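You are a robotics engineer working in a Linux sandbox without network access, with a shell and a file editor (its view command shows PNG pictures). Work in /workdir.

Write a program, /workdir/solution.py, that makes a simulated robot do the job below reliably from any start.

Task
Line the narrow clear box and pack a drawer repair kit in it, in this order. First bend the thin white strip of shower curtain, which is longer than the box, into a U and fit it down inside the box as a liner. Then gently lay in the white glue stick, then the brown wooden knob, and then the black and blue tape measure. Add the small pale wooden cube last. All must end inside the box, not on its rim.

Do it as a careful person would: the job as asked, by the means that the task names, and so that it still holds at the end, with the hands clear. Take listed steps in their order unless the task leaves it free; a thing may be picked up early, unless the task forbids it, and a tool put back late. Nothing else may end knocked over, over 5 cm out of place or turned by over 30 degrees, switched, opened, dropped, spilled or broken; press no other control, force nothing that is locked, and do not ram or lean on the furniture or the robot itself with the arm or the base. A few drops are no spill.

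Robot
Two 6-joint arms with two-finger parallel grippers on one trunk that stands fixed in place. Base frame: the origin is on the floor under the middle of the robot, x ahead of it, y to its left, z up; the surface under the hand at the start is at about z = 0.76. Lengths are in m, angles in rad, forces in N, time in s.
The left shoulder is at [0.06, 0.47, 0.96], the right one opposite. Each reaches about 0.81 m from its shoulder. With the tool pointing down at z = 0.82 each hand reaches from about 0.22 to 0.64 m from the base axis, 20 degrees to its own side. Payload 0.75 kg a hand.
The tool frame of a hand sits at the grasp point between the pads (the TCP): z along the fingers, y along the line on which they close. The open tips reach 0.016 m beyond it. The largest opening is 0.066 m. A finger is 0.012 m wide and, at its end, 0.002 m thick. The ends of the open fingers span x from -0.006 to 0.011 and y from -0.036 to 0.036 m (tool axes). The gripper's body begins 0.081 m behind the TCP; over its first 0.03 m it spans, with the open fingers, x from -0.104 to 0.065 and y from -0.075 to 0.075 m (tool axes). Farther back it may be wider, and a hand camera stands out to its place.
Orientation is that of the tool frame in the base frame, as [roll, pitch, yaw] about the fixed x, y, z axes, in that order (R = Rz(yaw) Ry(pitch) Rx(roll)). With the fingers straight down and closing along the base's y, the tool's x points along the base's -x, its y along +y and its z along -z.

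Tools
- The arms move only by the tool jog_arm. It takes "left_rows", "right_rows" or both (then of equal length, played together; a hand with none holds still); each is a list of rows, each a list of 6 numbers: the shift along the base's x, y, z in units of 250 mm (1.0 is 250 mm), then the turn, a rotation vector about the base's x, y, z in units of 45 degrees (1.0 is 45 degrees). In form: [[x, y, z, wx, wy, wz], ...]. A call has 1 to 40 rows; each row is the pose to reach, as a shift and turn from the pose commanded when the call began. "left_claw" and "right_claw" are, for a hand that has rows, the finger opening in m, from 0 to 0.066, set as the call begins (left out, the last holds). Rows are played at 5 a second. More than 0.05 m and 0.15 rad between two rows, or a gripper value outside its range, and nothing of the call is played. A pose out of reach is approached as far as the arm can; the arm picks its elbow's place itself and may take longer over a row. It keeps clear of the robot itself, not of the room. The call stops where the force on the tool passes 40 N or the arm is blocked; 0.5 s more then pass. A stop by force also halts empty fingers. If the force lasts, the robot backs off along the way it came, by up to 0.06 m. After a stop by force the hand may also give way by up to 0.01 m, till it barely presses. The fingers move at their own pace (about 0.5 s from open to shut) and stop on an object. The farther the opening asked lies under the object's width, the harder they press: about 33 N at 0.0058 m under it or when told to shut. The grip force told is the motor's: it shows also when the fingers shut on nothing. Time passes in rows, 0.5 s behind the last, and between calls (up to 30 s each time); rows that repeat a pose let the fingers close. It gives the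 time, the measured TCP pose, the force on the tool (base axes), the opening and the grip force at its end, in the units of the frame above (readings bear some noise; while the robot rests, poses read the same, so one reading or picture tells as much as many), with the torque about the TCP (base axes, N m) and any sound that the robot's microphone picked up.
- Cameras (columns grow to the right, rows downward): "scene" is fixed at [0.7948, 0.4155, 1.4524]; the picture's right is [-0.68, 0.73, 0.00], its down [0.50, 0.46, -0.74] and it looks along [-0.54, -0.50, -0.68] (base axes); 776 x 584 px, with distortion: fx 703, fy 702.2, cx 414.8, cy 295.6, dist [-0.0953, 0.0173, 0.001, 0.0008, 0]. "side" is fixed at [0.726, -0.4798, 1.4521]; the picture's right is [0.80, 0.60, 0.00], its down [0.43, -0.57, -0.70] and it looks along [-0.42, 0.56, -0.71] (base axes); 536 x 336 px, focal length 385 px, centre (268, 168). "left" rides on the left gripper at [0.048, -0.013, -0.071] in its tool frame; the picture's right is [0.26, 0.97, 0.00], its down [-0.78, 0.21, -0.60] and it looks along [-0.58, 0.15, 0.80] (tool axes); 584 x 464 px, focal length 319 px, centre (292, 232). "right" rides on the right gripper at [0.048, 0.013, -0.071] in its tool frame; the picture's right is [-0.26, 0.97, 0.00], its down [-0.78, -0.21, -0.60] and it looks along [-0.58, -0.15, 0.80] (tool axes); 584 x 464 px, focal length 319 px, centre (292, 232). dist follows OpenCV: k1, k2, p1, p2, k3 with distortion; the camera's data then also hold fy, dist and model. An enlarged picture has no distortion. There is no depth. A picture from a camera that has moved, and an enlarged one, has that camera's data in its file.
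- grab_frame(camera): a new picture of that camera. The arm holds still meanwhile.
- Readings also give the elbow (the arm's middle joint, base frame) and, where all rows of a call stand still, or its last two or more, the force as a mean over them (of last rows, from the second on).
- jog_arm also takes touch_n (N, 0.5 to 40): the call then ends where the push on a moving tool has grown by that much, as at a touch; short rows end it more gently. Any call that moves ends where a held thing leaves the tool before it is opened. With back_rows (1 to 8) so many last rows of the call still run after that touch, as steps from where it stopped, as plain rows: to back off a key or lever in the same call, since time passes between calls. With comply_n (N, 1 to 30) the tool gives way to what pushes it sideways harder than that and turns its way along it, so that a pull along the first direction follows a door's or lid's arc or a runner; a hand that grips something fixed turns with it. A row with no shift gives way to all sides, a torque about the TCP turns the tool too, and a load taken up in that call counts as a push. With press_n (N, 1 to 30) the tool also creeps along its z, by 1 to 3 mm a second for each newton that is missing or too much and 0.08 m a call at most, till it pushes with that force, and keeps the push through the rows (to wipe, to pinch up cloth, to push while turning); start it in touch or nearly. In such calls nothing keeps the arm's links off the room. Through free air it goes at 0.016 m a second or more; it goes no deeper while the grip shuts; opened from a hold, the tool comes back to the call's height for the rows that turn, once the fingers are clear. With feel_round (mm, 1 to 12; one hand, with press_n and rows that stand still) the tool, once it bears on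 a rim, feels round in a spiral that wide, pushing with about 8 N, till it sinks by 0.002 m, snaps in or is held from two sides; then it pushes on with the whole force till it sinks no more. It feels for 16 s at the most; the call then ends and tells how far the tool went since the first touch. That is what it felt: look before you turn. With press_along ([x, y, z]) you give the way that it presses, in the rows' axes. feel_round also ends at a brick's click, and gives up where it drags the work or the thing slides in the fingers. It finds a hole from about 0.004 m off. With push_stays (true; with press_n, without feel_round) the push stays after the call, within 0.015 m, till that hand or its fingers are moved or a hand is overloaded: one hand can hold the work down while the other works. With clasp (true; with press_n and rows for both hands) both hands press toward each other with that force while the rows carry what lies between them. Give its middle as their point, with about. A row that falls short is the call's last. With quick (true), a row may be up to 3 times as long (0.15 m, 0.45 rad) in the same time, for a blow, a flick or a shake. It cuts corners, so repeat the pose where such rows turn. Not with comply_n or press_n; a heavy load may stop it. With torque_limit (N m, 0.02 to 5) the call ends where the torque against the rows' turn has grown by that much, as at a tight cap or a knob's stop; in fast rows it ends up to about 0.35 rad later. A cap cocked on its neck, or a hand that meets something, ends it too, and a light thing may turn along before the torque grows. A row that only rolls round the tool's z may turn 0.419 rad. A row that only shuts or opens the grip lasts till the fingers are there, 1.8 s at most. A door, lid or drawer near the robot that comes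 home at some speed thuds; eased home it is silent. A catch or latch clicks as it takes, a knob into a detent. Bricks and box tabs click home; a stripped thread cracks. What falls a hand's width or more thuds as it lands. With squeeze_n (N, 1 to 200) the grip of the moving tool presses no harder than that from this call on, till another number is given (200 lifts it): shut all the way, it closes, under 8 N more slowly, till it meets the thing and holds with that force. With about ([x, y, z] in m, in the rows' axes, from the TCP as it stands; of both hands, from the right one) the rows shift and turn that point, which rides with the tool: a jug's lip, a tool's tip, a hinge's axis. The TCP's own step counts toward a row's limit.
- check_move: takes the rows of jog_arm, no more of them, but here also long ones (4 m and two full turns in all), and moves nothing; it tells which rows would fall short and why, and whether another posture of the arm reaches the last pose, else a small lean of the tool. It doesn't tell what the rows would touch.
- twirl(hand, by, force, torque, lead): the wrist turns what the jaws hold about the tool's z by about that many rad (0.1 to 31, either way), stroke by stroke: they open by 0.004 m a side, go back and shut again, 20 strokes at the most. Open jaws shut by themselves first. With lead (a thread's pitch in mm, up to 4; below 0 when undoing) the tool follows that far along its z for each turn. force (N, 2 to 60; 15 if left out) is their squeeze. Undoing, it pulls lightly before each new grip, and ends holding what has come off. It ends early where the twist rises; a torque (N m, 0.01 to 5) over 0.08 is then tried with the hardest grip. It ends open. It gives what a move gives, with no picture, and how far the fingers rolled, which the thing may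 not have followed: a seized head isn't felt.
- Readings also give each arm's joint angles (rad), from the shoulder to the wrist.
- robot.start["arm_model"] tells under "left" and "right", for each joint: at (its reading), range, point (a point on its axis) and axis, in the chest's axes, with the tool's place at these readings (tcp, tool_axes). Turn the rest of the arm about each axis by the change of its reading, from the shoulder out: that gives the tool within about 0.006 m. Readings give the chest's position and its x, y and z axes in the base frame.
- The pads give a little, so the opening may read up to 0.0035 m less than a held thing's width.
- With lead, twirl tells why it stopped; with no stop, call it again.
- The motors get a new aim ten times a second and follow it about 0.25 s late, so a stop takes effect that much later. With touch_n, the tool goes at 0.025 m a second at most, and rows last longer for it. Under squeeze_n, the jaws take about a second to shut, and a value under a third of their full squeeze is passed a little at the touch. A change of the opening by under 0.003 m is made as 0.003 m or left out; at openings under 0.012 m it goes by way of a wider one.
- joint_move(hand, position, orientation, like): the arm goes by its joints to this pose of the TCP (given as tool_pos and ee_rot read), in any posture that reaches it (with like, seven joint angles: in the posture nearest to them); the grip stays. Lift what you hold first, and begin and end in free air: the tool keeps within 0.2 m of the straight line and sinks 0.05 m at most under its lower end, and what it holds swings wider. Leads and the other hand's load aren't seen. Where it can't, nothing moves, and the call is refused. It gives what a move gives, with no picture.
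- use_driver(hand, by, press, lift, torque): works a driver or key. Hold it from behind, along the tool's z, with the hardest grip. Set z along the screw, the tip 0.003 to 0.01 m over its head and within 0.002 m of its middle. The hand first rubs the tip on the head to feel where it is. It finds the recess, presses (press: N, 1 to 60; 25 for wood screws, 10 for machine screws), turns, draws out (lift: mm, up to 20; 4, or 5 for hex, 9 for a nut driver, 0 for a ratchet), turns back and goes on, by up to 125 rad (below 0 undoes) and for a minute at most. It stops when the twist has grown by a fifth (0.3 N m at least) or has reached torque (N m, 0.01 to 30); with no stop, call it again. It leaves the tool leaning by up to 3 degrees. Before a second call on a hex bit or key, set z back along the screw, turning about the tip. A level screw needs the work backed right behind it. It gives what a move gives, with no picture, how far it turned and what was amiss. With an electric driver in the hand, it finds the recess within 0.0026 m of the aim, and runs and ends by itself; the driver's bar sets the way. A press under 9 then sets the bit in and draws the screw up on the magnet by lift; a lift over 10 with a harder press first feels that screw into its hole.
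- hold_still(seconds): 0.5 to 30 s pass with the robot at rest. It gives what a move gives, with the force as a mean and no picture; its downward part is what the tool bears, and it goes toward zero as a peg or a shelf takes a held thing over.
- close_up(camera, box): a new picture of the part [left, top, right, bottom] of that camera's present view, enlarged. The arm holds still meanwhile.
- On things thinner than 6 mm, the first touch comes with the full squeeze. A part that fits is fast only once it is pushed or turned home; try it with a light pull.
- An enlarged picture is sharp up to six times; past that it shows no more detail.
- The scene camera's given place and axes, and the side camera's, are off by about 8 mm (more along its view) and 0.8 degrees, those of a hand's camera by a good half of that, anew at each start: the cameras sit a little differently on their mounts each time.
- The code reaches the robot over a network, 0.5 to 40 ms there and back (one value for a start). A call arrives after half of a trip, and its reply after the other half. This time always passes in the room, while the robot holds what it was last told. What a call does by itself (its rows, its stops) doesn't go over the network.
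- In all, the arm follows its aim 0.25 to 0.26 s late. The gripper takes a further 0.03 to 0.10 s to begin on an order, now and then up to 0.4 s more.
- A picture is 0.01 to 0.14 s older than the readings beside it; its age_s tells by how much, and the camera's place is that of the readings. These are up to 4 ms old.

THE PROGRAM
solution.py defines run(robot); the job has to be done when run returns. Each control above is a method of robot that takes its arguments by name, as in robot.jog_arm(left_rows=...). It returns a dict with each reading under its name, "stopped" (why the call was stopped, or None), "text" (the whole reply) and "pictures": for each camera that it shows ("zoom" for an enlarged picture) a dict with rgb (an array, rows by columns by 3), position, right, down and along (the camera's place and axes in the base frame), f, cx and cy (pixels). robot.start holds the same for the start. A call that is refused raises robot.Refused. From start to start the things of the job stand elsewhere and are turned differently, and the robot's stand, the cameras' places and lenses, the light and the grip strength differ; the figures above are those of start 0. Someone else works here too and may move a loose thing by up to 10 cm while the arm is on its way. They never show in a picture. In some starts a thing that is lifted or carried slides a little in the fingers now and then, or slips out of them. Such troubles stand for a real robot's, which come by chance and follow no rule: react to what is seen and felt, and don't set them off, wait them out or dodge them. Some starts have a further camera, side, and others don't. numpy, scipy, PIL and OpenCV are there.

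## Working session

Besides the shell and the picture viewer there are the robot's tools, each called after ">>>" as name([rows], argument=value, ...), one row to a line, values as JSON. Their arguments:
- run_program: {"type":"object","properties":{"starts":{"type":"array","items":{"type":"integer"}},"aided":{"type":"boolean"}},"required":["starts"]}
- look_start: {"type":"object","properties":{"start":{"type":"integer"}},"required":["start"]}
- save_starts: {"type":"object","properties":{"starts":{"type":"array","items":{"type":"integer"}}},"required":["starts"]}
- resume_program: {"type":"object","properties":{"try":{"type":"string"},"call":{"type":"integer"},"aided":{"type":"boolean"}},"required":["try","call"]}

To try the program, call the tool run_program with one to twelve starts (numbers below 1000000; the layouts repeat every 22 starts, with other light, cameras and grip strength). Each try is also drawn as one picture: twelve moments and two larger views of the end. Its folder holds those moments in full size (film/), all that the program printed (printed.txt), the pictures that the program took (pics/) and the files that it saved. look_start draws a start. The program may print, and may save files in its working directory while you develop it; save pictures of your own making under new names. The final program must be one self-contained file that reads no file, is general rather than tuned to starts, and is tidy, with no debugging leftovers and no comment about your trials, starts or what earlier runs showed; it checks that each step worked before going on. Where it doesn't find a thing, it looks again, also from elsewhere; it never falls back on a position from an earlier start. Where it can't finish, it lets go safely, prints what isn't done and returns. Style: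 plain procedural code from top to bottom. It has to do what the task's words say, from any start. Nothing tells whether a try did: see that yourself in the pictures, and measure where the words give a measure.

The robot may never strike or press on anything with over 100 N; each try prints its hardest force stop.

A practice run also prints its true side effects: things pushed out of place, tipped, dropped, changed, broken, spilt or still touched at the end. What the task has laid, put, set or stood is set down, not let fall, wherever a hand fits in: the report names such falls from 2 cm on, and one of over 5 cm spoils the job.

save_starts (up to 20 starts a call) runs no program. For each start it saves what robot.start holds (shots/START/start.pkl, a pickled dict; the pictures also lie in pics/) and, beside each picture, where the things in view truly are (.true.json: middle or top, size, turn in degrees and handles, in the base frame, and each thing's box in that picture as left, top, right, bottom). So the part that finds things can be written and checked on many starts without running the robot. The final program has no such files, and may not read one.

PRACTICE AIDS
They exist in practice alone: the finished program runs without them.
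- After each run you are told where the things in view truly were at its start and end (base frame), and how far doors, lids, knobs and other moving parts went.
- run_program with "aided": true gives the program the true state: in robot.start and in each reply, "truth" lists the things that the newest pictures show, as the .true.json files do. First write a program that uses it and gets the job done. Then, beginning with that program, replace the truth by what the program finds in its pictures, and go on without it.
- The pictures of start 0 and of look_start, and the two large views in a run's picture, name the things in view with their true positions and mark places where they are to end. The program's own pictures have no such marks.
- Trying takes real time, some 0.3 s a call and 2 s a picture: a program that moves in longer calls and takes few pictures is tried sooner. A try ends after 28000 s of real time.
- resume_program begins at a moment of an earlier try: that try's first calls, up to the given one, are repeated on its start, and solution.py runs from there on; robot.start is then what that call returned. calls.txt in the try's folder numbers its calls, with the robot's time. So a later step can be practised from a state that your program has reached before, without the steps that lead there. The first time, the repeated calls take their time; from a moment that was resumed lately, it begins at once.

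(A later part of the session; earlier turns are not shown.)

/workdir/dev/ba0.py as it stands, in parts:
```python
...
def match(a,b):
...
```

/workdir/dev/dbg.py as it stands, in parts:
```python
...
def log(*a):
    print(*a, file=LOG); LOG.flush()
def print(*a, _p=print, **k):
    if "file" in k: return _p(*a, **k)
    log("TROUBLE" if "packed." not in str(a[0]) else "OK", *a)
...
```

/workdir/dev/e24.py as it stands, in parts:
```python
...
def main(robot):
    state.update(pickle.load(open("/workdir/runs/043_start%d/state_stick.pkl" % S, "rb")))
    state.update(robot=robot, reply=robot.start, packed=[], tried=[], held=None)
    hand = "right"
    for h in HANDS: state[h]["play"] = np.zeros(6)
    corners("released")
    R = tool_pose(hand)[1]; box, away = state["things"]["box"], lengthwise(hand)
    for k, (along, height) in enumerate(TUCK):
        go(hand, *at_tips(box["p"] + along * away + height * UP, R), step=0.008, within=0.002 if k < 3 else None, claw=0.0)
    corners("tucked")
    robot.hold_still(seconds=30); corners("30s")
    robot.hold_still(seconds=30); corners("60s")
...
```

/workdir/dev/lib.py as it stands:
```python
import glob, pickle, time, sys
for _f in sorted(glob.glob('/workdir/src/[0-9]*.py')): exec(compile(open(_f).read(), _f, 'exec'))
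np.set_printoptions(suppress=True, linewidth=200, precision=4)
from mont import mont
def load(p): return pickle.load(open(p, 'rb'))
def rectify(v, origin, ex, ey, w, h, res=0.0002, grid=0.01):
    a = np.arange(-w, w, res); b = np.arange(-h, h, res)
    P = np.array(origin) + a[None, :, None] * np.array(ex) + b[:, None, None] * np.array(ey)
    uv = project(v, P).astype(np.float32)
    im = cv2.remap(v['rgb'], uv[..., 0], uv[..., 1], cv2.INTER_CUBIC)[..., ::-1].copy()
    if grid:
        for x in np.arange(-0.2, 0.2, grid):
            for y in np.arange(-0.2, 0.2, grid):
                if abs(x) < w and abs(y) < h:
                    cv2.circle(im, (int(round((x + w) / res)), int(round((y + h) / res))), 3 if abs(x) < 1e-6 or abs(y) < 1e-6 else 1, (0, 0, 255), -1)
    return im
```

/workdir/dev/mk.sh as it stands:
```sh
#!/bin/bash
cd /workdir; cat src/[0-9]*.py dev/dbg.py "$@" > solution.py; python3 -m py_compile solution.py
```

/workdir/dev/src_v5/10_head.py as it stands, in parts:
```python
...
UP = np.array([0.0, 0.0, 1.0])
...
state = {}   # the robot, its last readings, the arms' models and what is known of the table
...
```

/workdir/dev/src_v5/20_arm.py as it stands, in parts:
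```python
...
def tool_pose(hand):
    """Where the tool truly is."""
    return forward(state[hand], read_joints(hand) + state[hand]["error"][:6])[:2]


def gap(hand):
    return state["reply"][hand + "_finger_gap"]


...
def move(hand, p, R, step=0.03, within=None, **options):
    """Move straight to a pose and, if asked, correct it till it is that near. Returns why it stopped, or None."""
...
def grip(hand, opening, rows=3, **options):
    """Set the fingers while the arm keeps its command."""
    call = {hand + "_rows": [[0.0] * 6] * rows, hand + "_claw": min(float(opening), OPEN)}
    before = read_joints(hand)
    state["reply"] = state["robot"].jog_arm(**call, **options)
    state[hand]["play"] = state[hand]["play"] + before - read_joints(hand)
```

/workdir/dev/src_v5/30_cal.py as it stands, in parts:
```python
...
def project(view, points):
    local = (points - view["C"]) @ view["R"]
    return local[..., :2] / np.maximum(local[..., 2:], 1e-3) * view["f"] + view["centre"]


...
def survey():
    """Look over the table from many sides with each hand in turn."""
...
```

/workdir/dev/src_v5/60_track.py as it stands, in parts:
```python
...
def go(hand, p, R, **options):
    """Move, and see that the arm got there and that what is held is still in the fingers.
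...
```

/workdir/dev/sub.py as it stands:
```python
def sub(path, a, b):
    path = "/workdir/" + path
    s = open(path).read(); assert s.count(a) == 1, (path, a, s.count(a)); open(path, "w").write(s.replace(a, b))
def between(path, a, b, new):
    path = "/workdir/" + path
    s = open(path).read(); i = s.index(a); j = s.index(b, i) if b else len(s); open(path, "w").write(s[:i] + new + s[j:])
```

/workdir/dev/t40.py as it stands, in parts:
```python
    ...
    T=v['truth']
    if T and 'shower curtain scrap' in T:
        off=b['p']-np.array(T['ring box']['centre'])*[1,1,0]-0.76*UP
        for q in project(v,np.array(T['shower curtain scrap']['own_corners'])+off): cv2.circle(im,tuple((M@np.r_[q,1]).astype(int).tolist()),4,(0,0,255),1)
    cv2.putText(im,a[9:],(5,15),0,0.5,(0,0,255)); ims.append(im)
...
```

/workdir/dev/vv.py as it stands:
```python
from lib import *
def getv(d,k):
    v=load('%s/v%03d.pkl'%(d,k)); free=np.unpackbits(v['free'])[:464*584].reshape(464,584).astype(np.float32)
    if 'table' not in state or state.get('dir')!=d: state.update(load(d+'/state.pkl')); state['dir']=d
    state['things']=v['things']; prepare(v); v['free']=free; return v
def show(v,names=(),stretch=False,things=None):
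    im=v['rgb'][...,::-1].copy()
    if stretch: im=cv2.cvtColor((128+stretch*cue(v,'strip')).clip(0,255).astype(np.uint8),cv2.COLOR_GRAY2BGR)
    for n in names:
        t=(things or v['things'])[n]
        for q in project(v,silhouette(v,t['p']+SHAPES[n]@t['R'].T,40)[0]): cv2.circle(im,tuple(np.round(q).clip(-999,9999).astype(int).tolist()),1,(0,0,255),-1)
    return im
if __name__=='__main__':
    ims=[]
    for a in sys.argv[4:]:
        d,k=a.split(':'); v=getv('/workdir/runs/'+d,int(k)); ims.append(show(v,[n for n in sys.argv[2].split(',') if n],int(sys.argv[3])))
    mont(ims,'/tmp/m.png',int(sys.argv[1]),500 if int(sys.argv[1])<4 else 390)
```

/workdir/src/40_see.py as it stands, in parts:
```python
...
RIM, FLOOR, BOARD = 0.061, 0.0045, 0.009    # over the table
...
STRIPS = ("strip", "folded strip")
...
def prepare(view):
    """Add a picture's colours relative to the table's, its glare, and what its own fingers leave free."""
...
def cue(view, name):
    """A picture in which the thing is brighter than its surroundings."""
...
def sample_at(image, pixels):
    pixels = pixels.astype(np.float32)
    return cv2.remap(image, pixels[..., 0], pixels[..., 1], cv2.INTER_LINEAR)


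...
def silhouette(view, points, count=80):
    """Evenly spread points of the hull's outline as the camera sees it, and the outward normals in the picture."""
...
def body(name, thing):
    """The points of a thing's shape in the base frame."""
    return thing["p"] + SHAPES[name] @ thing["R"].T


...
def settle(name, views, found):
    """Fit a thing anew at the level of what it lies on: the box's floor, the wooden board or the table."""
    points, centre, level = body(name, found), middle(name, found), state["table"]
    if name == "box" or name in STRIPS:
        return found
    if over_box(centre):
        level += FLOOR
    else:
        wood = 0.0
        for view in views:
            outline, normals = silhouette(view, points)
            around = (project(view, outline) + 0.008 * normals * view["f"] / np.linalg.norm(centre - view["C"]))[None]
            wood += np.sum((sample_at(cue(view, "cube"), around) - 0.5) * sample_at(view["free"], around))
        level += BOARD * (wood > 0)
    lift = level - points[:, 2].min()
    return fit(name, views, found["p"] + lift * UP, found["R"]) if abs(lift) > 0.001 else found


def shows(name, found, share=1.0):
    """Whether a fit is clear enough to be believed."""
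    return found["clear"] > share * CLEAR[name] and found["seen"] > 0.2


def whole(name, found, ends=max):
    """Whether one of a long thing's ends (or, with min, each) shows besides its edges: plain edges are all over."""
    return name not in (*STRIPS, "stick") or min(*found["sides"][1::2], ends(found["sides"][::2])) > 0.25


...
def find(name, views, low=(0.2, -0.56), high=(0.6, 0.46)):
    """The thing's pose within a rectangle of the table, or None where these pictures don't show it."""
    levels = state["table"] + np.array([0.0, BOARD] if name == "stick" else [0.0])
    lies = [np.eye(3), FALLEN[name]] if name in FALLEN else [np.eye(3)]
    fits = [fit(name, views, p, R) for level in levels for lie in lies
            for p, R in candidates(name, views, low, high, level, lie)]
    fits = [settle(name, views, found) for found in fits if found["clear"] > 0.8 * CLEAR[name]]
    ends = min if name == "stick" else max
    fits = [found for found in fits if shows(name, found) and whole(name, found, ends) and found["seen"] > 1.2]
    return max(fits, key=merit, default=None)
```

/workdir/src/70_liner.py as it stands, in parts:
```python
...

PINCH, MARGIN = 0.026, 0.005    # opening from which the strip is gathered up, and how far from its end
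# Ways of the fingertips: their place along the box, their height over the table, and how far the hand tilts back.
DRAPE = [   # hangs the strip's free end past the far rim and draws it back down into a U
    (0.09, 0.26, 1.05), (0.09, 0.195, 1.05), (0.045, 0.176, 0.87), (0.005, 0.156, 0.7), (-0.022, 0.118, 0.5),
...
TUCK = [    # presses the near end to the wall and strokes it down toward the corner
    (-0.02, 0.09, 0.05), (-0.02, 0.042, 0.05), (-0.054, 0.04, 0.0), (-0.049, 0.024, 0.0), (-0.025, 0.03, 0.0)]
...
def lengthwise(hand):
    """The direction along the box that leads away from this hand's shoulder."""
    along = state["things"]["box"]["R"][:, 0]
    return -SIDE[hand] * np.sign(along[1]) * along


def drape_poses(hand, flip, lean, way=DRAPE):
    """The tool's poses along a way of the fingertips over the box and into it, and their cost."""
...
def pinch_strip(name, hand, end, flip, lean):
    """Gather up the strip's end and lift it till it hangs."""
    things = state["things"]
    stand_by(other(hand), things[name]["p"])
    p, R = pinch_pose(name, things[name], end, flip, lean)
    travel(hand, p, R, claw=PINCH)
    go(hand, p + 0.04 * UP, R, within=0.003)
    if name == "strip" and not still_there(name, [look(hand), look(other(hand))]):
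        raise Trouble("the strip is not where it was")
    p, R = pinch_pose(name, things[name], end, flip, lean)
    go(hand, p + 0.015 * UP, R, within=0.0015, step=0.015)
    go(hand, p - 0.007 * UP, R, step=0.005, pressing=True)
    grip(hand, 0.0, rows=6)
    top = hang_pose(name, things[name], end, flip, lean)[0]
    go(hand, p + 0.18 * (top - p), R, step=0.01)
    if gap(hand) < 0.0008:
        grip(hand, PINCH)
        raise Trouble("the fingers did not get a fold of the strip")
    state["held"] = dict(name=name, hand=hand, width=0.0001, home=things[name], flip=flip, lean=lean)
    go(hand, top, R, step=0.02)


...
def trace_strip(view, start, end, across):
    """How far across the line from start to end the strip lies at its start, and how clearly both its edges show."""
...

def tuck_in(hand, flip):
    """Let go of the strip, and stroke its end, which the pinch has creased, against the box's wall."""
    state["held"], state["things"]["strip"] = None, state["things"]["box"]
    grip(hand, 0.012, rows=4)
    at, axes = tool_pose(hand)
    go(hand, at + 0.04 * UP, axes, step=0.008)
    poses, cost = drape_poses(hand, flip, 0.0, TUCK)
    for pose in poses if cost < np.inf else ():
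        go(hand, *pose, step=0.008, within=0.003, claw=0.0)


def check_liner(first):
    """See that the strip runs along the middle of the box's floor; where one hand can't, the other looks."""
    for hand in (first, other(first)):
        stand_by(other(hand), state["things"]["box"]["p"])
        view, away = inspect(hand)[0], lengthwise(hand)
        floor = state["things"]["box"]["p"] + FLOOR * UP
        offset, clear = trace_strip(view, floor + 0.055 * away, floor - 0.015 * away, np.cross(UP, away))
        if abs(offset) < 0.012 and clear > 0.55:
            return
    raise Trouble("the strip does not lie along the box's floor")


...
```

```bash
cd /workdir/dev && sed -i 's/Pool(8)/Pool(2)/' t45.py && time OMP_NUM_THREADS=1 python3 t45.py '05[2-6]*' survey; python3 - <<'EOF'
import pickle,numpy as np
R=pickle.load(open('/tmp/t45_survey.pkl','rb'))
best={}
for r in R:
    if r[2]<0.015 and (r[0] not in best or r[4]>best[r[0]][4]): best[r[0]]=r
A=np.array([[r[4],r[6][1::2].min(),r[6][::2].max(),r[6][::2].min()] for r in best.values()])
print(len(A),np.percentile(A,[0,5,50],axis=0).round(2))
EOF
```

```text
053_start162 survey TRUE  [ 0.278 -0.014  0.77 ] 0.66 7.9 [ 0.14  0.85 -0.01  0.67]
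053_start164 survey TRUE  [ 0.282 -0.003  0.76 ] 0.68 6.9 [0.32 0.73 0.37 0.73]
054_start131 survey TRUE  [0.28  0.003 0.771] 0.75 6.5 [0.35 0.92 0.52 0.69]
054_start162 survey TRUE  [ 0.278 -0.01   0.769] 0.71 7.9 [ 0.18  0.88 -0.01  0.76]
056_start177 survey TRUE  [ 0.28  -0.004  0.76 ] 0.74 6.5 [0.29 0.79 0.54 0.78]
50 [[0.68 0.54 0.35 0.29]
 [0.7  0.6  0.53 0.38]
 [0.8  0.74 0.62 0.56]]
real	1m37.130s
user	2m42.402s
sys	0m9.928s
```

```bash
cd /workdir/dev && cat > t46.py <<'EOF'
from vv import *
R=pickle.load(open('/tmp/t45_survey.pkl','rb'))
best={}
for r in R:
    if r[2]<0.015 and (r[0] not in best or r[4]>best[r[0]][4]): best[r[0]]=r
for k,r in best.items():
    d='/workdir/runs/'+k; s=load(d+'/state.pkl'); o=load(d+'/v001.pkl')['things']['stick']
    if abs(r[3][2]-o['p'][2])>0.002 or r[3][2]-s['table']<0.005 or r[6][::2].max()<0.5: print(k,s['table'].round(4),r[3].round(4),o['p'].round(4),r[6].round(2))
EOF
OMP_NUM_THREADS=1 python3 t46.py
```

```text
052_start153 0.7622 [0.2796 0.0035 0.7712] [0.2796 0.0035 0.7712] [0.41 0.92 0.48 0.7 ]
053_start164 0.76 [ 0.282  -0.0031  0.76  ] [ 0.2824 -0.0046  0.769 ] [0.35 0.73 0.35 0.73]
056_start177 0.7604 [ 0.2804 -0.0044  0.7604] [ 0.2809 -0.0038  0.7694] [0.29 0.79 0.54 0.78]
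```

```bash
cd /workdir/dev && cat > t47.py <<'EOF'
from vv import *
for d in sorted(glob.glob('/workdir/runs/05[3-6]*')):
    state.update(load(d+'/state.pkl')); V=[prepare(v) for v in load(d+'/survey.pkl')[1]]; T=load(d+'/v001.pkl')['things']
    o=d[14:]
    for name in ('stick','knob','tape','cube'):
        pts=body(name,T[name]); c=pts.mean(0); a=[];w=[];b=[]
        for view in V:
            if sample_at(view["free"], project(view, silhouette(view, pts)[0])[None]).mean() < 0.1: continue
            outline, normals = silhouette(view, pts)
            ar = (project(view, outline) + 0.008 * normals * view["f"] / np.linalg.norm(c - view["C"]))[None]
            a.append(sample_at(cue(view,'cube'),ar)[0]); w.append(sample_at(view['free'],ar)[0]); b.append(sample_at(view['colour'][...,0]-view['colour'][...,2],ar)[0])
        a,w,b=map(np.concatenate,(a,w,b))
        o+=' | %s %.2f %s'%(name[0],a@w/w.sum(),np.percentile(b[w>0.5],[20,50,80]).round(2))
    print(o)
EOF
OMP_NUM_THREADS=1 python3 t47.py
```

```text
053_start155 | s 0.66 [0.18 0.26 0.39] | k 0.00 [-0.01 -0.    0.01] | t 0.00 [-0.02 -0.01  0.01] | c 0.00 [0.   0.01 0.02]
053_start156 | s 0.67 [0.21 0.26 0.39] | k 0.00 [-0.    0.    0.01] | t 0.00 [-0.01  0.    0.02] | c 0.00 [0.   0.01 0.03]
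053_start157 | s 0.92 [0.33 0.4  0.44] | k 0.00 [-0.01  0.    0.01] | t 0.00 [-0.01  0.    0.02] | c 0.10 [0.   0.02 0.4 ]
053_start158 | s 0.96 [0.33 0.42 0.45] | k 0.00 [-0.01 -0.    0.01] | t 0.00 [-0.02 -0.01  0.01] | c 0.00 [-0.    0.    0.01]
053_start159 | s 0.65 [0.21 0.26 0.3 ] | k 0.00 [-0.02 -0.    0.01] | t 0.00 [-0.01 -0.01  0.01] | c 0.00 [0.01 0.01 0.02]
053_start160 | s 0.64 [0.17 0.27 0.34] | k 0.00 [-0.01  0.    0.01] | t 0.00 [-0.02 -0.    0.01] | c 0.00 [0.   0.01 0.02]
053_start161 | s 0.57 [0.16 0.22 0.39] | k 0.00 [-0.01 -0.    0.01] | t 0.00 [-0.01 -0.    0.02] | c 0.00 [0.   0.01 0.02]
053_start162 | s 0.61 [0.17 0.23 0.35] | k 0.00 [-0.01  0.    0.02] | t 0.00 [-0.02 -0.01  0.01] | c 0.00 [0.   0.02 0.03]
053_start163 | s 0.95 [0.34 0.39 0.41] | k 0.00 [-0.01  0.    0.01] | t 0.00 [-0.01  0.    0.02] | c 0.00 [-0.    0.    0.01]
053_start164 | s 0.45 [0.15 0.2  0.27] | k 0.00 [-0.02 -0.01  0.01] | t 0.00 [-0.03 -0.01  0.01] | c 0.00 [0.   0.01 0.02]
053_start165 | s 0.54 [0.15 0.25 0.3 ] | k 0.00 [-0.02 -0.    0.01] | t 0.00 [-0.02 -0.01  0.01] | c 0.00 [0.01 0.04 0.07]
053_start166 | s 0.68 [0.18 0.26 0.36] | k 0.00 [-0.03 -0.01  0.  ] | t 0.00 [-0.03 -0.01  0.01] | c 0.00 [0.01 0.01 0.02]
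054_start112 | s 0.82 [0.24 0.34 0.41] | k 0.00 [-0.    0.    0.01] | t 0.00 [-0.01  0.01  0.03] | c 0.00 [0.   0.01 0.04]
054_start113 | s 0.75 [0.21 0.29 0.39] | k 0.00 [-0.01  0.    0.01] | t 0.00 [-0.01 -0.    0.01] | c 0.09 [-0.    0.01  0.36]
054_start131 | s 0.56 [0.17 0.21 0.31] | k 0.00 [-0.01 -0.    0.01] | t 0.00 [-0.03 -0.01  0.  ] | c 0.00 [0.   0.02 0.03]
054_start137 | s 0.80 [0.23 0.34 0.41] | k 0.00 [-0.02 -0.    0.01] | t 0.00 [-0.01 -0.    0.01] | c 0.00 [0.   0.01 0.03]
054_start140 | s 0.52 [0.18 0.21 0.27] | k 0.00 [-0.02 -0.    0.01] | t 0.00 [-0.02 -0.01  0.01] | c 0.00 [0.01 0.02 0.04]
054_start156 | s 0.68 [0.21 0.26 0.4 ] | k 0.00 [-0.    0.    0.01] | t 0.00 [-0.01  0.    0.02] | c 0.00 [0.   0.01 0.02]
054_start160 | s 0.64 [0.17 0.27 0.35] | k 0.00 [-0.01  0.    0.01] | t 0.00 [-0.02 -0.    0.01] | c 0.00 [0.   0.01 0.02]
054_start162 | s 0.61 [0.17 0.23 0.35] | k 0.00 [-0.    0.    0.02] | t 0.00 [-0.02 -0.01  0.01] | c 0.00 [0.01 0.02 0.04]
055_start112 | s 0.83 [0.26 0.35 0.41] | k 0.00 [-0.    0.    0.01] | t 0.00 [-0.01  0.01  0.03] | c 0.00 [0.01 0.01 0.03]
055_start113 | s 0.75 [0.21 0.28 0.39] | k 0.00 [-0.01  0.    0.01] | t 0.00 [-0.01 -0.    0.01] | c 0.09 [-0.    0.01  0.36]
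055_start137 | s 0.79 [0.21 0.32 0.41] | k 0.00 [-0.02 -0.    0.01] | t 0.00 [-0.01 -0.    0.01] | c 0.00 [-0.    0.01  0.03]
055_start167 | s 0.87 [0.34 0.38 0.44] | k 0.00 [-0.01  0.    0.01] | t 0.00 [-0.01 -0.    0.02] | c 0.00 [0.01 0.01 0.04]
055_start168 | s 0.99 [0.39 0.42 0.46] | k 0.00 [-0.01 -0.    0.01] | t 0.01 [-0.01  0.    0.02] | c 0.00 [0.   0.01 0.01]
055_start170 | s 0.82 [0.22 0.37 0.43] | k 0.00 [-0.01  0.    0.01] | t 0.00 [-0.01 -0.    0.02] | c 0.00 [-0.    0.    0.01]
055_start172 | s 0.99 [0.38 0.41 0.44] | k 0.00 [-0.    0.    0.01] | t 0.00 [-0.01  0.    0.02] | c 0.00 [0.   0.01 0.02]
055_start174 | s 0.69 [0.19 0.26 0.41] | k 0.00 [-0.01 -0.    0.01] | t 0.00 [-0.02 -0.01  0.01] | c 0.00 [-0.    0.01  0.04]
055_start175 | s 0.94 [0.32 0.42 0.45] | k 0.00 [-0.01 -0.    0.01] | t 0.00 [-0.02 -0.    0.01] | c 0.00 [-0.    0.    0.01]
055_start78 | s 0.82 [0.21 0.36 0.44] | k 0.00 [-0.01 -0.01  0.01] | t 0.00 [-0.02 -0.    0.02] | c 0.00 [0.   0.01 0.02]
056_start112 | s 0.82 [0.25 0.34 0.41] | k 0.00 [-0.    0.    0.01] | t 0.00 [-0.01  0.01  0.04] | c 0.00 [0.   0.01 0.04]
056_start113 | s 0.74 [0.21 0.28 0.39] | k 0.00 [-0.    0.    0.01] | t 0.00 [-0.01 -0.    0.01] | c 0.09 [-0.    0.01  0.34]
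056_start167 | s 0.87 [0.35 0.39 0.44] | k 0.00 [-0.01  0.    0.01] | t 0.00 [-0.01  0.    0.02] | c 0.00 [0.   0.01 0.03]
056_start176 | s 0.97 [0.36 0.41 0.44] | k 0.00 [-0.    0.01  0.02] | t 0.00 [-0.01  0.    0.02] | c 0.00 [0.   0.01 0.02]
056_start177 | s 0.47 [0.17 0.22 0.25] | k 0.00 [-0.01 -0.    0.01] | t 0.00 [-0.02 -0.01  0.01] | c 0.00 [-0.01  0.    0.01]
056_start178 | s 0.83 [0.25 0.35 0.4 ] | k 0.00 [-0.    0.    0.01] | t 0.00 [-0.01  0.    0.02] | c 0.00 [0.   0.01 0.06]
056_start179 | s 0.84 [0.27 0.32 0.4 ] | k 0.00 [-0.01  0.    0.01] | t 0.00 [-0.01 -0.    0.01] | c 0.10 [-0.01 -0.    0.36]
056_start180 | s 0.86 [0.27 0.4  0.45] | k 0.00 [-0.01 -0.    0.01] | t 0.00 [-0.01 -0.    0.02] | c 0.00 [-0.    0.01  0.01]
056_start181 | s 0.66 [0.21 0.25 0.31] | k 0.00 [-0.02 -0.    0.01] | t 0.00 [-0.01 -0.01  0.01] | c 0.00 [0.   0.01 0.02]
056_start182 | s 0.59 [0.2  0.23 0.29] | k 0.00 [-0.03 -0.02 -0.  ] | t 0.00 [-0.02 -0.01  0.01] | c 0.00 [0.   0.01 0.03]
056_start183 | s 0.67 [0.2  0.27 0.4 ] | k 0.01 [-0.01 -0.    0.01] | t 0.01 [-0.01  0.    0.03] | c 0.00 [0.   0.01 0.02]
056_start184 | s 0.62 [0.17 0.24 0.39] | k 0.00 [-0.    0.    0.01] | t 0.00 [-0.03 -0.01  0.  ] | c 0.01 [0.   0.01 0.07]
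```

```bash
cd /workdir/dev && cat > ed.py <<'EOF'
from sub import *
sub('src/40_see.py','''            wood += np.sum((sample_at(cue(view, "cube"), around) - 0.5) * sample_at(view["free"], around))
''','''            red, _, blue = cv2.split(sample_at(view["colour"], around))
            wood += np.sum(np.sign(red - blue - 0.1) * sample_at(view["free"], around))
''')
sub('src/40_see.py','''def whole(name, found, ends=max):
    """Whether one of a long thing's ends (or, with min, each) shows besides its edges: plain edges are all over."""
    return name not in (*STRIPS, "stick") or min(*found["sides"][1::2], ends(found["sides"][::2])) > 0.25
''','''def whole(name, found, least=0.25):
    """Whether both edges of a long thing show, and one of its ends: plain edges are all over."""
    return name not in (*STRIPS, "stick") or min(*found["sides"][1::2], found["sides"][::2].max()) > least
''')
sub('src/40_see.py','''    ends = min if name == "stick" else max
    fits = [found for found in fits if shows(name, found) and whole(name, found, ends) and found["seen"] > 1.2]
''','''    least = 0.4 if name == "stick" else 0.25
    fits = [found for found in fits if shows(name, found) and whole(name, found, least) and found["seen"] > 1.2]
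''')
EOF
python3 ed.py; cat > t48.py <<'EOF'
from vv import *
import re
from multiprocessing import Pool
def one(d):
    out=[]
    try: L=open(d+'/log.txt').read()
    except: return out
    for m in re.finditer(r'SEARCH stick #\d+\n((?:.*\n)*?)(?:SEARCH ->|TROUBLE)',L):
        ks=[];last=None
        for line in m.group(1).split('\n'):
            q=re.match(r'  look (\d+)',line)
            if q: ks.append(int(q.group(1)))
            if line.startswith('find') and ks!=last and len(ks)<12:
                last=list(ks); V=[getv(d,k) for k in ks]
                T=[v['truth']['glue stick'] for v in V if v['truth'] and 'glue stick' in v['truth']]
                l=V[0]['things']['stick']['p'][:2]
                f=find('stick',V,l-0.13,l+0.13) or find('stick',V)
                out.append('%s %s true %s found %s'%(d[14:],last,T and T[0]['centre'],f and (f['p'].round(3),f['sides'].round(2))))
    return out
if __name__=='__main__':
    for r in sum(Pool(2).map(one,sorted(glob.glob('/workdir/runs/'+sys.argv[1]))),[]): print(r)
EOF
OMP_NUM_THREADS=1 python3 t48.py '0[3-5]*' | cut -c1-190; sed -n '/^DRAPE/,/^PACK/p' ../runs/056_start167/log.txt | cut -c1-170;
```

```text
032_start44 [12, 13, 14] true [0.383, 0.003, 0.77] found None
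032_start44 [15, 16] true [0.383, 0.003, 0.77] found None
032_start44 [15, 16, 17, 18, 19, 20] true [0.383, 0.003, 0.77] found None
032_start44 [15, 16, 17, 18, 19, 20, 21, 22, 23, 24] true [0.383, 0.003, 0.77] found None
032_start45 [13, 14, 15] true [0.384, 0.001, 0.77] found None
032_start45 [16, 17] true [0.384, 0.001, 0.77] found None
032_start45 [18, 19, 20, 21] true [0.384, 0.001, 0.77] found None
032_start45 [18, 19, 20, 21, 22, 23, 24, 25] true [0.384, 0.001, 0.77] found None
032_start47 [8, 9, 10] true [0.252, -0.012, 0.775] found (array([ 0.254, -0.014,  0.769]), array([0.47, 0.88, 0.67, 0.76]))
032_start50 [8, 9, 10] true [0.263, -0.042, 0.775] found (array([ 0.269, -0.038,  0.768]), array([0.67, 0.9 , 0.11, 0.6 ]))
032_start51 [8, 9, 10] true [0.263, -0.046, 0.775] found (array([ 0.262, -0.043,  0.767]), array([0.62, 0.86, 0.02, 0.51]))
032_start53 [14, 15, 16] true [0.417, 0.054, 0.77] found None
032_start53 [14, 15, 16, 17, 18, 19, 20] true [0.417, 0.054, 0.77] found None
032_start53 [14, 15, 16, 17, 18, 19, 20, 21, 22, 23, 24] true [0.417, 0.054, 0.77] found None
032_start53 [33, 34, 35] true [0.417, 0.054, 0.77] found None
032_start53 [33, 34, 35, 36, 37, 38, 39] true [0.417, 0.054, 0.77] found None
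032_start53 [33, 34, 35, 36, 37, 38, 39, 40, 41, 42, 43] true [0.417, 0.054, 0.77] found None
042_start98 [9, 10, 11] true [0.262, 0.024, 0.775] found (array([0.265, 0.019, 0.769]), array([0.37, 0.9 , 0.67, 0.84]))
042_start98 [13, 14, 15] true [0.262, 0.024, 0.775] found (array([0.267, 0.021, 0.769]), array([0.6 , 0.88, 0.34, 0.74]))
042_start98 [17, 18, 19] true [0.262, 0.024, 0.775] found (array([0.267, 0.021, 0.769]), array([0.58, 0.88, 0.32, 0.73]))
042_start98 [21, 22, 23] true [0.262, 0.024, 0.775] found (array([0.267, 0.021, 0.769]), array([0.59, 0.88, 0.31, 0.74]))
042_start98 [25, 26, 27] true [0.262, 0.024, 0.775] found (array([0.267, 0.021, 0.769]), array([0.6 , 0.88, 0.32, 0.74]))
042_start98 [29, 30, 31] true [0.262, 0.024, 0.775] found (array([0.267, 0.021, 0.769]), array([0.62, 0.89, 0.32, 0.76]))
042_start98 [33, 34, 35] true [0.262, 0.024, 0.775] found (array([0.267, 0.021, 0.769]), array([0.59, 0.88, 0.32, 0.75]))
043_start117 [10, 11, 12] true [0.324, -0.039, 0.775] found (array([ 0.321, -0.036,  0.768]), array([0.7 , 0.93, 0.21, 0.74]))
043_start117 [10, 11, 12, 13, 14, 15] true [0.324, -0.039, 0.775] found (array([ 0.321, -0.037,  0.768]), array([0.61, 0.95, 0.38, 0.7 ]))
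043_start117 [18, 19, 20, 21] true [0.324, -0.039, 0.775] found (array([ 0.321, -0.038,  0.768]), array([0.53, 0.94, 0.65, 0.7 ]))
043_start98 [10, 11, 12] true [0.28, 0.0, 0.774] found (array([ 0.283, -0.005,  0.77 ]), array([0.46, 0.94, 0.64, 0.78]))
049_start135 [10, 11, 12] true [0.316, -0.025, 0.775] found (array([ 0.317, -0.026,  0.769]), array([0.44, 0.93, 0.7 , 0.64]))
049_start138 [9, 10, 11] true [0.236, -0.045, 0.774] found (array([ 0.241, -0.041,  0.767]), array([0.67, 0.92, 0.85, 0.56]))
055_start167 [10, 11, 12] true [0.31, 0.002, 0.775] found (array([0.303, 0.005, 0.768]), array([0.6 , 0.92, 0.49, 0.75]))
055_start172 [10, 11, 12] true [0.325, 0.087, 0.775] found (array([0.324, 0.086, 0.772]), array([0.58, 0.93, 0.52, 0.53]))
056_start182 [9, 10, 11] true [0.257, -0.043, 0.775] found (array([ 0.263, -0.04 ,  0.769]), array([ 0.62,  0.83, -0.03,  0.59]))
056_start182 [9, 10, 11, 12, 13, 14] true [0.257, -0.043, 0.775] found (array([ 0.263, -0.04 ,  0.769]), array([0.5 , 0.85, 0.23, 0.61]))
056_start182 [9, 10, 11, 12, 13, 14, 15, 16, 17, 18] true [0.257, -0.043, 0.775] found (array([0.2  , 0.301, 0.769]), array([0.63, 0.48, 0.27, 0.91]))
056_start182 [19, 20] true [0.257, -0.043, 0.775] found None
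056_start182 [19, 20, 21] true [0.257, -0.043, 0.775] found None
056_start182 [19, 20, 21, 22, 23, 24, 25] true [0.257, -0.043, 0.775] found None
056_start182 [19, 20, 21, 22, 23, 24, 25, 26] true [0.257, -0.043, 0.775] found None
DRAPE ('right', 1, 0.13999999999999999) #86
  move r [0.393 0.092 0.26 ] err [ 0.8  0.  -0.5] 0.2 F [-12. -14.  -1.] gap 0.0015 #88 
  move r [0.393 0.092 0.195] err [-3.3 -1.   1.3] 0.6 F [3. 1. 4.] gap 0.0015 #89 
  move r [0.393 0.047 0.176] err [0.5 1.3 4.4] 0.4 F [10. 14. -6.] gap 0.0015 #90 
  move r [0.393 0.007 0.156] err [ 1.1 -1.6  1.1] 0.5 F [ -7. -10.  -0.] gap 0.0015 #92 
  look 3 l  box [0.4, 0.0, 0.79] y-90.0 t0 strip [0.397, 0.046, 0.855] top 0.921
TRACE_STRIP -> (np.float64(0.006000000000000047), np.float32(0.9998889))
  fit box [3] [0.3933 0.002  0.7596] y91.0 moved [0.4 0.  0. ] clear 0.90 seen 0.49
  fit box [3] [0.3933 0.0022 0.7596] y90.9 moved [0.4 0.2 0. ] clear 0.90 seen 0.49
SKEW_ON_RIM -> (np.float64(0.006000000000000047), np.float32(0.9998889))
  move r [ 0.394 -0.02   0.118] err [-0.9 -1.5 -2.6] 0.6 F [-11. -13.   0.] gap 0.0015 #95 
  move r [ 0.394 -0.038  0.068] err [-0.7 -1.1 -0.3] 0.3 F [ -9. -14.   3.] gap 0.0015 #96 
  look 4 l  box [0.4, 0.0, 0.79] y-90.0 t0 strip [0.397, 0.025, 0.811] top 0.833
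TRACE_STRIP -> (np.float64(0.004500000000000046), np.float32(0.9998747))
  fit box [4] [0.3931 0.0016 0.7596] y90.1 moved [-0.2 -0.4  0. ] clear 0.93 seen 0.75
  fit box [4] [0.3929 0.0016 0.7596] y89.9 moved [-0.4 -0.4  0. ] clear 0.93 seen 0.75
SKEW_ON_RIM -> (np.float64(0.004500000000000046), np.float32(0.9998747))
  move r [ 0.393 -0.036  0.044] err [ 1.4 -1.5  0.5] 0.4 F [-12. -15.   2.] gap 0.0015 #99 
  move r [ 0.393 -0.055  0.052] err [-0.9 -0.2 -0.3] 0.2 F [ 8. 10.  0.] gap 0.0015 #101 
  grip r 0.0120 gap 0.0116 #102
  move r [ 0.392 -0.056  0.092] err [0.9 0.9 1.6] 0.1 F [ 0. -0. -9.] gap 0.0116 #103 
  move r [ 0.393 -0.018  0.09 ] err [0.2 0.3 0.4] 0.3 F [ -9. -11.  -1.] gap 0.0017 #105 
  move r [ 0.393 -0.018  0.042] err [-1.  -1.9 -1.9] 0.3 F [3. 3. 5.] gap 0.0017 #106 
  move r [ 0.393 -0.051  0.038] err [-0.5  2.1  1.4] 0.4 F [16. 20. -4.] gap 0.0017 #107 
  move r [ 0.393 -0.049  0.032] err [0.8 0.3 1.8] 0.6 F [-2. -3.  4.] gap 0.0017 #108 
  move r [ 0.393 -0.023  0.034] err [1.4 2.3 1.2] 0.5 F [-1. -2. -6.] gap 0.0017 #110 
INSPECT  #110
  move r [ 0.395 -0.021  0.075] err [ 0.4  0.3 -5.1] 0.6 F [-0. -1. -8.] gap 0.0017 #111 
  move r [ 0.395 -0.021  0.13 ] err [1.4 1.1 0.4] 0.1 F [ 2.  0. -9.] gap 0.0017 #112 
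  move r [ 0.393 -0.042  0.154] err [-0.9 -0.9  0. ] 3.4 F [-3. -2. -8.] gap 0.0657 #113 
  look 5 r  box [0.4, 0.0, 0.79] y-90.0 t0 strip [0.4, -0.008, 0.769] top 0.784
  look 6 l  box [0.4, 0.0, 0.79] y-90.0 t0 strip [0.4, -0.008, 0.769] top 0.784
  fit box [5, 6] [0.3931 0.0017 0.7596] y90.4 moved [0.  0.1 0. ] clear 0.92 seen 1.97
  fit box [5, 6] [0.3929 0.0018 0.7596] y90.2 moved [-0.2  0.2  0. ] clear 0.92 seen 1.97
TRACE_STRIP -> (np.float64(-0.0014999999999999597), np.float32(0.9702069))
PACK stick #117
```

```bash
cd /workdir/dev && OMP_NUM_THREADS=1 python3 vv.py 3 "" 0 056_start167:{3,4,5,6} 055_start167:{4,6}
```

```text
(no output)
```

View /tmp/m.png

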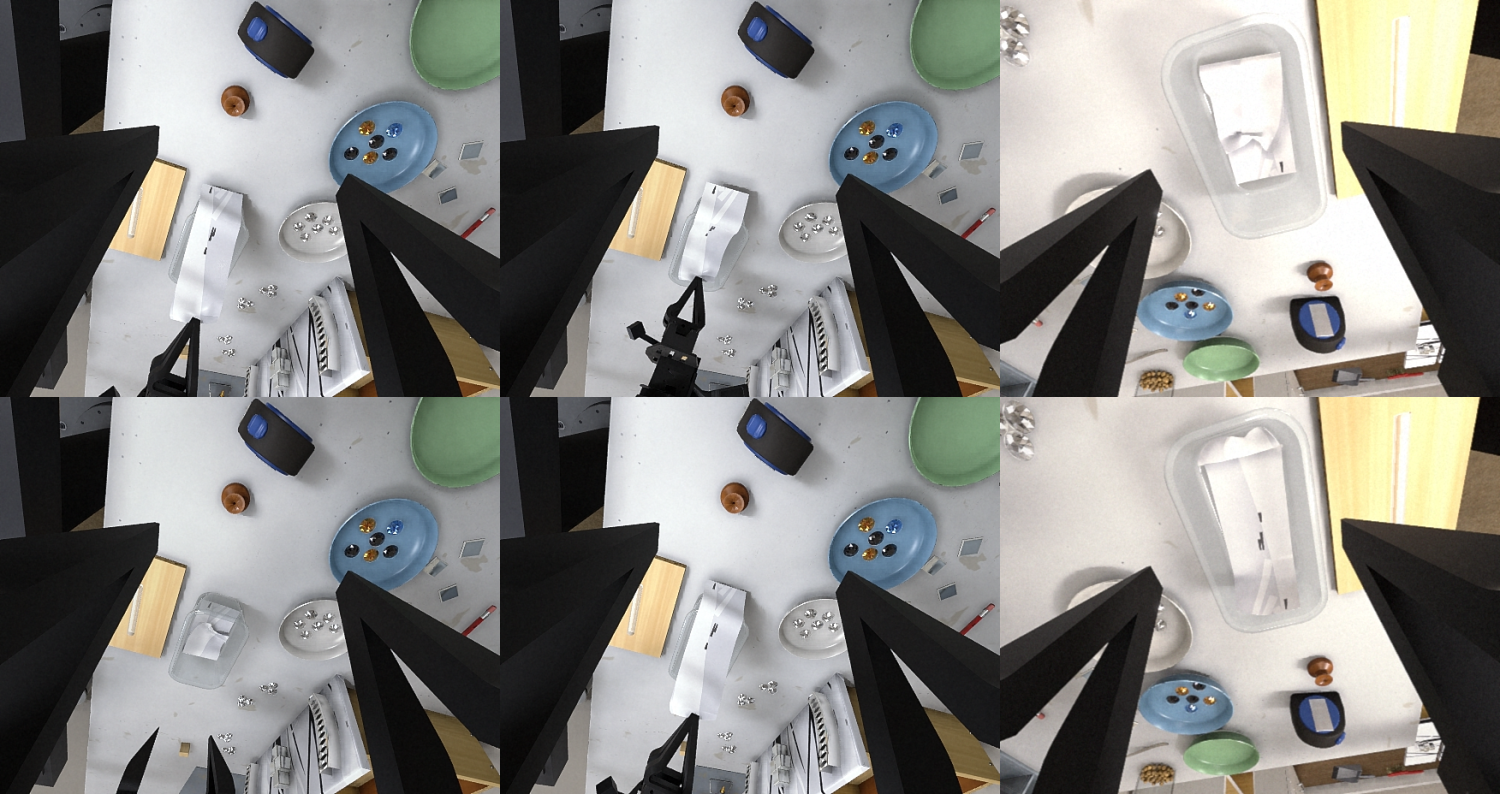

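```bash
cd /workdir && for d in runs/05[2-6]*; do echo "$(basename $d) $(grep -A3 -m1 'grip . 0.0120' $d/log.txt | sed -n '3p;4p' | grep -o 'gap [-0-9.e]*' | tr '\n' ' ')"; done | awk '{printf "%s:%s,%s  ", substr($1,1,3) substr($1,10), $3, $5} NR%6==0{print ""}'; echo; cat src/20_arm.py | sed -n 60,143p
```

```text
052144:,  052145:,  052149:,  052150:,  052151:,  052152:,  
052153:,  052154:,  053155:0.0,0.0  053156:0.0,0.0  053157:0.0,0.0  053158:0.0,0.0  
053159:0.0,0.0  053160:0.0,0.0  053161:0.0,0.0  053162:0.0,0.0  053163:0.0,0.0  053164:0.0,0.0  
053165:0.0,0.0  053166:0.0,0.0  054112:,  054113:0.0,0.0  054131:0.0,0.0  054137:0.0,0.0  
054140:0.0,0.0  054156:0.0,0.0  054160:0.0,0.0  054162:0.0,0.0  055112:0.0,0.0  055113:0.0,0.0  
055137:0.0,0.0  055167:0.0,0.0  055168:0.0,0.0  055170:0.0115,  055172:0.0,0.0  055174:0.0,0.0  
055175:0.0,0.0  05578:0.0,0.0  056112:0.0,0.0  056113:0.0,0.0  056167:0.0017,0.0017  056176:0.0,0.0  
056177:0.0,0.0  056178:0.0,0.0  056179:0.0,0.0  056180:0.0,0.0  056181:0.0,0.0  056182:0.0,0.0  
056183:0.0,0.0  056184:0.0,0.0  
    if near is None:
        out = p - arm["point"][0]
        yaw = np.arctan2(R[1, 1], R[0, 1]) - np.pi / 2
        swing = -SIDE[hand] * np.arctan2(out[1], out[0])
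        roll = swing + SIDE[hand] * yaw
        near = np.array([swing, 0.3, 1.4, 0.0, 1.4, np.arctan2(np.sin(roll), np.cos(roll))])
    q = inverse(arm, p, R, near + arm["error"][:6])
    if q is None:
        return None
    q = q - arm["error"][:6]
    inside = np.all(q > arm["range"][:, 0] + 0.08) and np.all(q < arm["range"][:, 1] - 0.08)
    return q if inside and q[2] > elbow else None


def play(hand, path, claw=None, pressing=False, **options):
    """Run through these joint readings, each joint led by as much as its friction makes it trail."""
    arm = state[hand]
    for first in range(0, len(path), 22):      # so few that no call turns the tool half round
        q = before = read_joints(hand)
        origin, axes, _ = forward(arm, q + arm["play"])
        lead, rows = arm["play"], [np.zeros(6)]
        for target in path[first:first + 22]:
            most = FRICTION + STRAIN * np.linalg.norm((forward(arm, target)[0] - arm["point"][0])[:2])
            lead = np.clip(lead + 8 * (target - q), -most, most)
            q = target
            p, R, _ = forward(arm, q + lead)
            row = np.r_[p - origin, turn_of(R @ axes.T)]
            step = row - rows[-1]
            parts = int(max(np.linalg.norm(step[:3]) / 0.048, np.linalg.norm(step[3:]) / 0.145)) + 1
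            rows += [row - step * k / parts for k in range(parts - 1, -1, -1)]
        call = {hand + "_rows": (np.array(rows[1:41]) / np.repeat([0.25, np.pi / 4], 3)).tolist(), **options}
        if claw is not None:
            call[hand + "_claw"] = float(claw)
        reply = state["reply"] = state["robot"].jog_arm(**call)
        now = read_joints(hand)
        if reply["stopped"] or "approached as far" in reply["text"]:
            arm["play"] = np.zeros(6)
            return reply["stopped"] or "out of reach"
        arm["play"] = q + lead - now
        if not pressing:
            arm["play"] = np.where(np.abs(now - before) > 0.004, lead, np.clip(arm["play"], -most, most))
    return None


def line(hand, poses, step):
    """Joint readings along straight lines through these poses, by the joints where a line leaves the reach."""
    q, (p0, R0), path = read_joints(hand), tool_pose(hand), []
    for p1, R1 in poses:
        w = turn_of(R1 @ R0.T)
        count = int(max(np.linalg.norm(p1 - p0) / step, np.linalg.norm(w) / (4 * step))) + 1
        part = [q]
        for k in np.arange(1, count + 1) / count:
            part.append(posture(hand, p0 + k * (p1 - p0), turn(k * w) @ R0, part[-1], elbow=0.4))
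            if part[-1] is None or np.abs(part[-1] - part[-2]).max() > 0.5:
                end = posture(hand, p1, R1, elbow=0.4)
                if end is None:
                    raise Trouble("a place is out of the %s arm's reach" % hand)
                part = list(np.linspace(q, end, max(count, int(np.abs(end - q).max() / 0.08) + 1) + 1))
                break
        path += part[1:]
        q, p0, R0 = path[-1], p1, R1
    return path


def move(hand, p, R, step=0.03, within=None, **options):
    """Move straight to a pose and, if asked, correct it till it is that near. Returns why it stopped, or None."""
    stopped = play(hand, line(hand, [(p, R)], step), **options)
    before = np.inf
    for _ in range(4 if within else 0):
        at, axes = tool_pose(hand)
        miss = max(np.linalg.norm(p - at), 0.1 * np.linalg.norm(turn_of(R @ axes.T)))
        if stopped or miss < within or at[2] - p[2] > max(0.003, 0.7 * before):     # something holds it up
            break
        stopped, before = play(hand, line(hand, [(p, R)], step)), miss
    return stopped


def grip(hand, opening, rows=3, **options):
    """Set the fingers while the arm keeps its command."""
    call = {hand + "_rows": [[0.0] * 6] * rows, hand + "_claw": min(float(opening), OPEN)}
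    before = read_joints(hand)
    state["reply"] = state["robot"].jog_arm(**call, **options)
    state[hand]["play"] = state[hand]["play"] + before - read_joints(hand)
```

```bash
cd /workdir/dev && cat > ed.py <<'EOF'
from sub import *
between('src/70_liner.py','def tuck_in(hand, flip):','def check_liner','''def tuck_in(hand, flip):
    """Let go of the strip, and stroke its end, which the pinch has creased, against the box's wall."""
    state["held"], state["things"]["strip"] = None, state["things"]["box"]
    at, axes = tool_pose(hand)
    for opening in (0.012, 0.018, PINCH):
        grip(hand, opening, rows=4)
        go(hand, at + 0.012 * UP, axes, step=0.006)
        go(hand, at + 0.04 * UP, axes, step=0.008, claw=opening + 0.014)
        grip(hand, 0.0, rows=4)
        if gap(hand) < NO_FOLD:
            break
        go(hand, at, axes, step=0.008, within=0.003)     # the fold clung to the fingers
    else:
        grip(hand, PINCH)
        return
    poses, cost = drape_poses(hand, flip, 0.0, TUCK)
    for pose in poses if cost < np.inf else ():
        go(hand, *pose, step=0.008, within=0.003)


''')
sub('src/70_liner.py','''    if gap(hand) < 0.0008:
''','''    if gap(hand) < NO_FOLD:
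''')
sub('src/70_liner.py','''and how far from its end
''','''and how far from its end
NO_FOLD = 0.0008                # shut fingers that read less hold none of it
''')
EOF
python3 ed.py; cat > t49.py <<'EOF'
from vv import *
import re
for d in sorted(glob.glob('/workdir/runs/'+sys.argv[1])):
    try: L=open(d+'/log.txt').read()
    except: continue
    i=L.find('PACK stick')
    if i<0: continue
    m=list(re.finditer(r'INSPECT.*\n(?:  move.*\n|  grip.*\n)*  look (\d+) (.).*\n  look (\d+)',L[:i]))
    if not m: continue
    m=m[-1]; v=getv(d,int(m.group(1))); w=getv(d,int(m.group(3))); hand=v['hand']
    state['things']=load(d+'/state_stick.pkl')['things']
    away=lengthwise(hand); floor=state['things']['box']['p']+FLOOR*UP; across=np.cross(UP,away)
    o=''
    for view,s in ((v,1),(w,-1)):
        a=trace_strip(view,floor+s*0.064*away+0.012*UP,floor+s*0.067*away+0.03*UP,across); o+=' %.3f %.2f |'%a
    T=v['truth'].get('shower curtain scrap') if v['truth'] else None
    print(d[14:],o,T and (np.array(T['own_corners'])[:,2]*1e3-760).round())
EOF
OMP_NUM_THREADS=1 python3 t49.py '05[3-6]*'
```

```text
053_start155  0.023 0.82 | 0.030 0.61 | [61. 58. 48. 52.]
053_start156  -0.025 0.65 | -0.001 0.98 | [64. 37. 46. 52.]
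053_start157  0.024 0.93 | 0.000 0.81 | [58. 54. 56. 57.]
053_start158  0.023 0.89 | 0.033 0.87 | [64. 40. 53. 54.]
053_start159  0.030 0.52 | 0.002 0.97 | [64. 63. 49. 47.]
053_start160  0.027 0.91 | 0.002 0.92 | [64. 30. 49. 55.]
053_start161  0.024 0.91 | -0.007 0.74 | [43. 36. 58. 57.]
053_start162  0.027 0.24 | 0.005 0.97 | [64. 39. 46. 44.]
053_start163  -0.004 0.77 | 0.000 0.67 | [60. 56. 58. 53.]
053_start164  0.021 0.91 | 0.003 0.89 | [62. 57. 56. 55.]
053_start165  -0.025 0.56 | 0.000 0.75 | [59. 60. 58. 61.]
053_start166  0.029 0.94 | 0.002 0.73 | [52. 49. 64. 62.]
054_start113  0.026 0.54 | 0.003 0.48 | [61. 28. 43. 43.]
054_start131  0.045 0.14 | -0.001 0.77 | [53. 52. 54. 58.]
054_start137  0.035 0.89 | 0.002 0.77 | [48. 15. 64. 65.]
054_start140  0.021 0.90 | 0.002 0.69 | [52. 49. 60. 57.]
054_start156  0.020 0.39 | 0.032 0.65 | [56. 50. 59. 58.]
054_start160  0.021 0.53 | 0.032 0.83 | [60. 47. 52. 52.]
054_start162  0.020 0.84 | 0.005 0.83 | [61. 39. 57. 56.]
055_start112  -0.027 0.51 | 0.000 0.83 | [50. 14. 63. 65.]
055_start113  0.021 0.97 | 0.003 0.86 | [65. 32. 39. 46.]
055_start137  0.021 0.73 | -0.001 0.88 | [59. 58. 54. 54.]
055_start167  0.032 0.16 | 0.030 0.78 | [59. 26. 51. 51.]
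055_start168  0.024 0.93 | 0.000 0.90 | [60. 63. 42. 50.]
055_start170  -0.004 0.90 | -0.001 0.82 | [60. 58. 58. 55.]
055_start172  0.027 0.85 | 0.002 0.86 | [57. 55. 52. 56.]
055_start174  0.023 0.83 | 0.029 0.89 | [58. 50. 59. 55.]
055_start175  -0.024 0.43 | -0.004 0.80 | [49. 52. 60. 59.]
055_start78  0.027 0.94 | 0.002 0.95 | [53. 48. 63. 61.]
056_start112  -0.007 0.67 | 0.030 0.83 | [61. 39. 50. 48.]
056_start113  0.020 0.83 | 0.003 0.97 | [68. 35. 35. 40.]
056_start167  0.032 0.14 | 0.032 0.23 | [18. 21.  5.  7.]
056_start176  0.026 0.90 | 0.002 0.82 | [61. 30. 47. 53.]
056_start177  -0.027 0.55 | 0.030 0.60 | [55. 28. 56. 59.]
056_start178  -0.025 0.59 | -0.007 0.65 | [46. 61. 57. 57.]
056_start179  0.021 0.96 | 0.003 0.81 | [61. 33. 54. 53.]
056_start180  0.020 0.90 | 0.000 0.79 | [64. 58. 51. 53.]
056_start181  0.021 0.69 | 0.002 0.71 | [63. 57. 49. 52.]
056_start182  0.026 0.94 | 0.000 0.86 | [61. 26. 50. 55.]
056_start183  0.030 0.89 | -0.006 0.93 | [56. 59. 54. 58.]
056_start184  0.026 0.95 | 0.000 0.86 | [57. 26. 43. 50.]
```

```bash
cd /workdir && dev/mk.sh && python3 dev/lint.py; awk 'length>120' src/*.py
```

```text
unused top ['run']
no doc ['turn', 'turn_of', 'unit', 'heading', 'upright', 'gap', 'camera_axes', 'project', 'survey_pose', 'park', 'disc', 'sample_at', 'middle', 'over_box', 'merit', 'fallen', 'other', 'at_tips', 'in_box', 'run']
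1478
```

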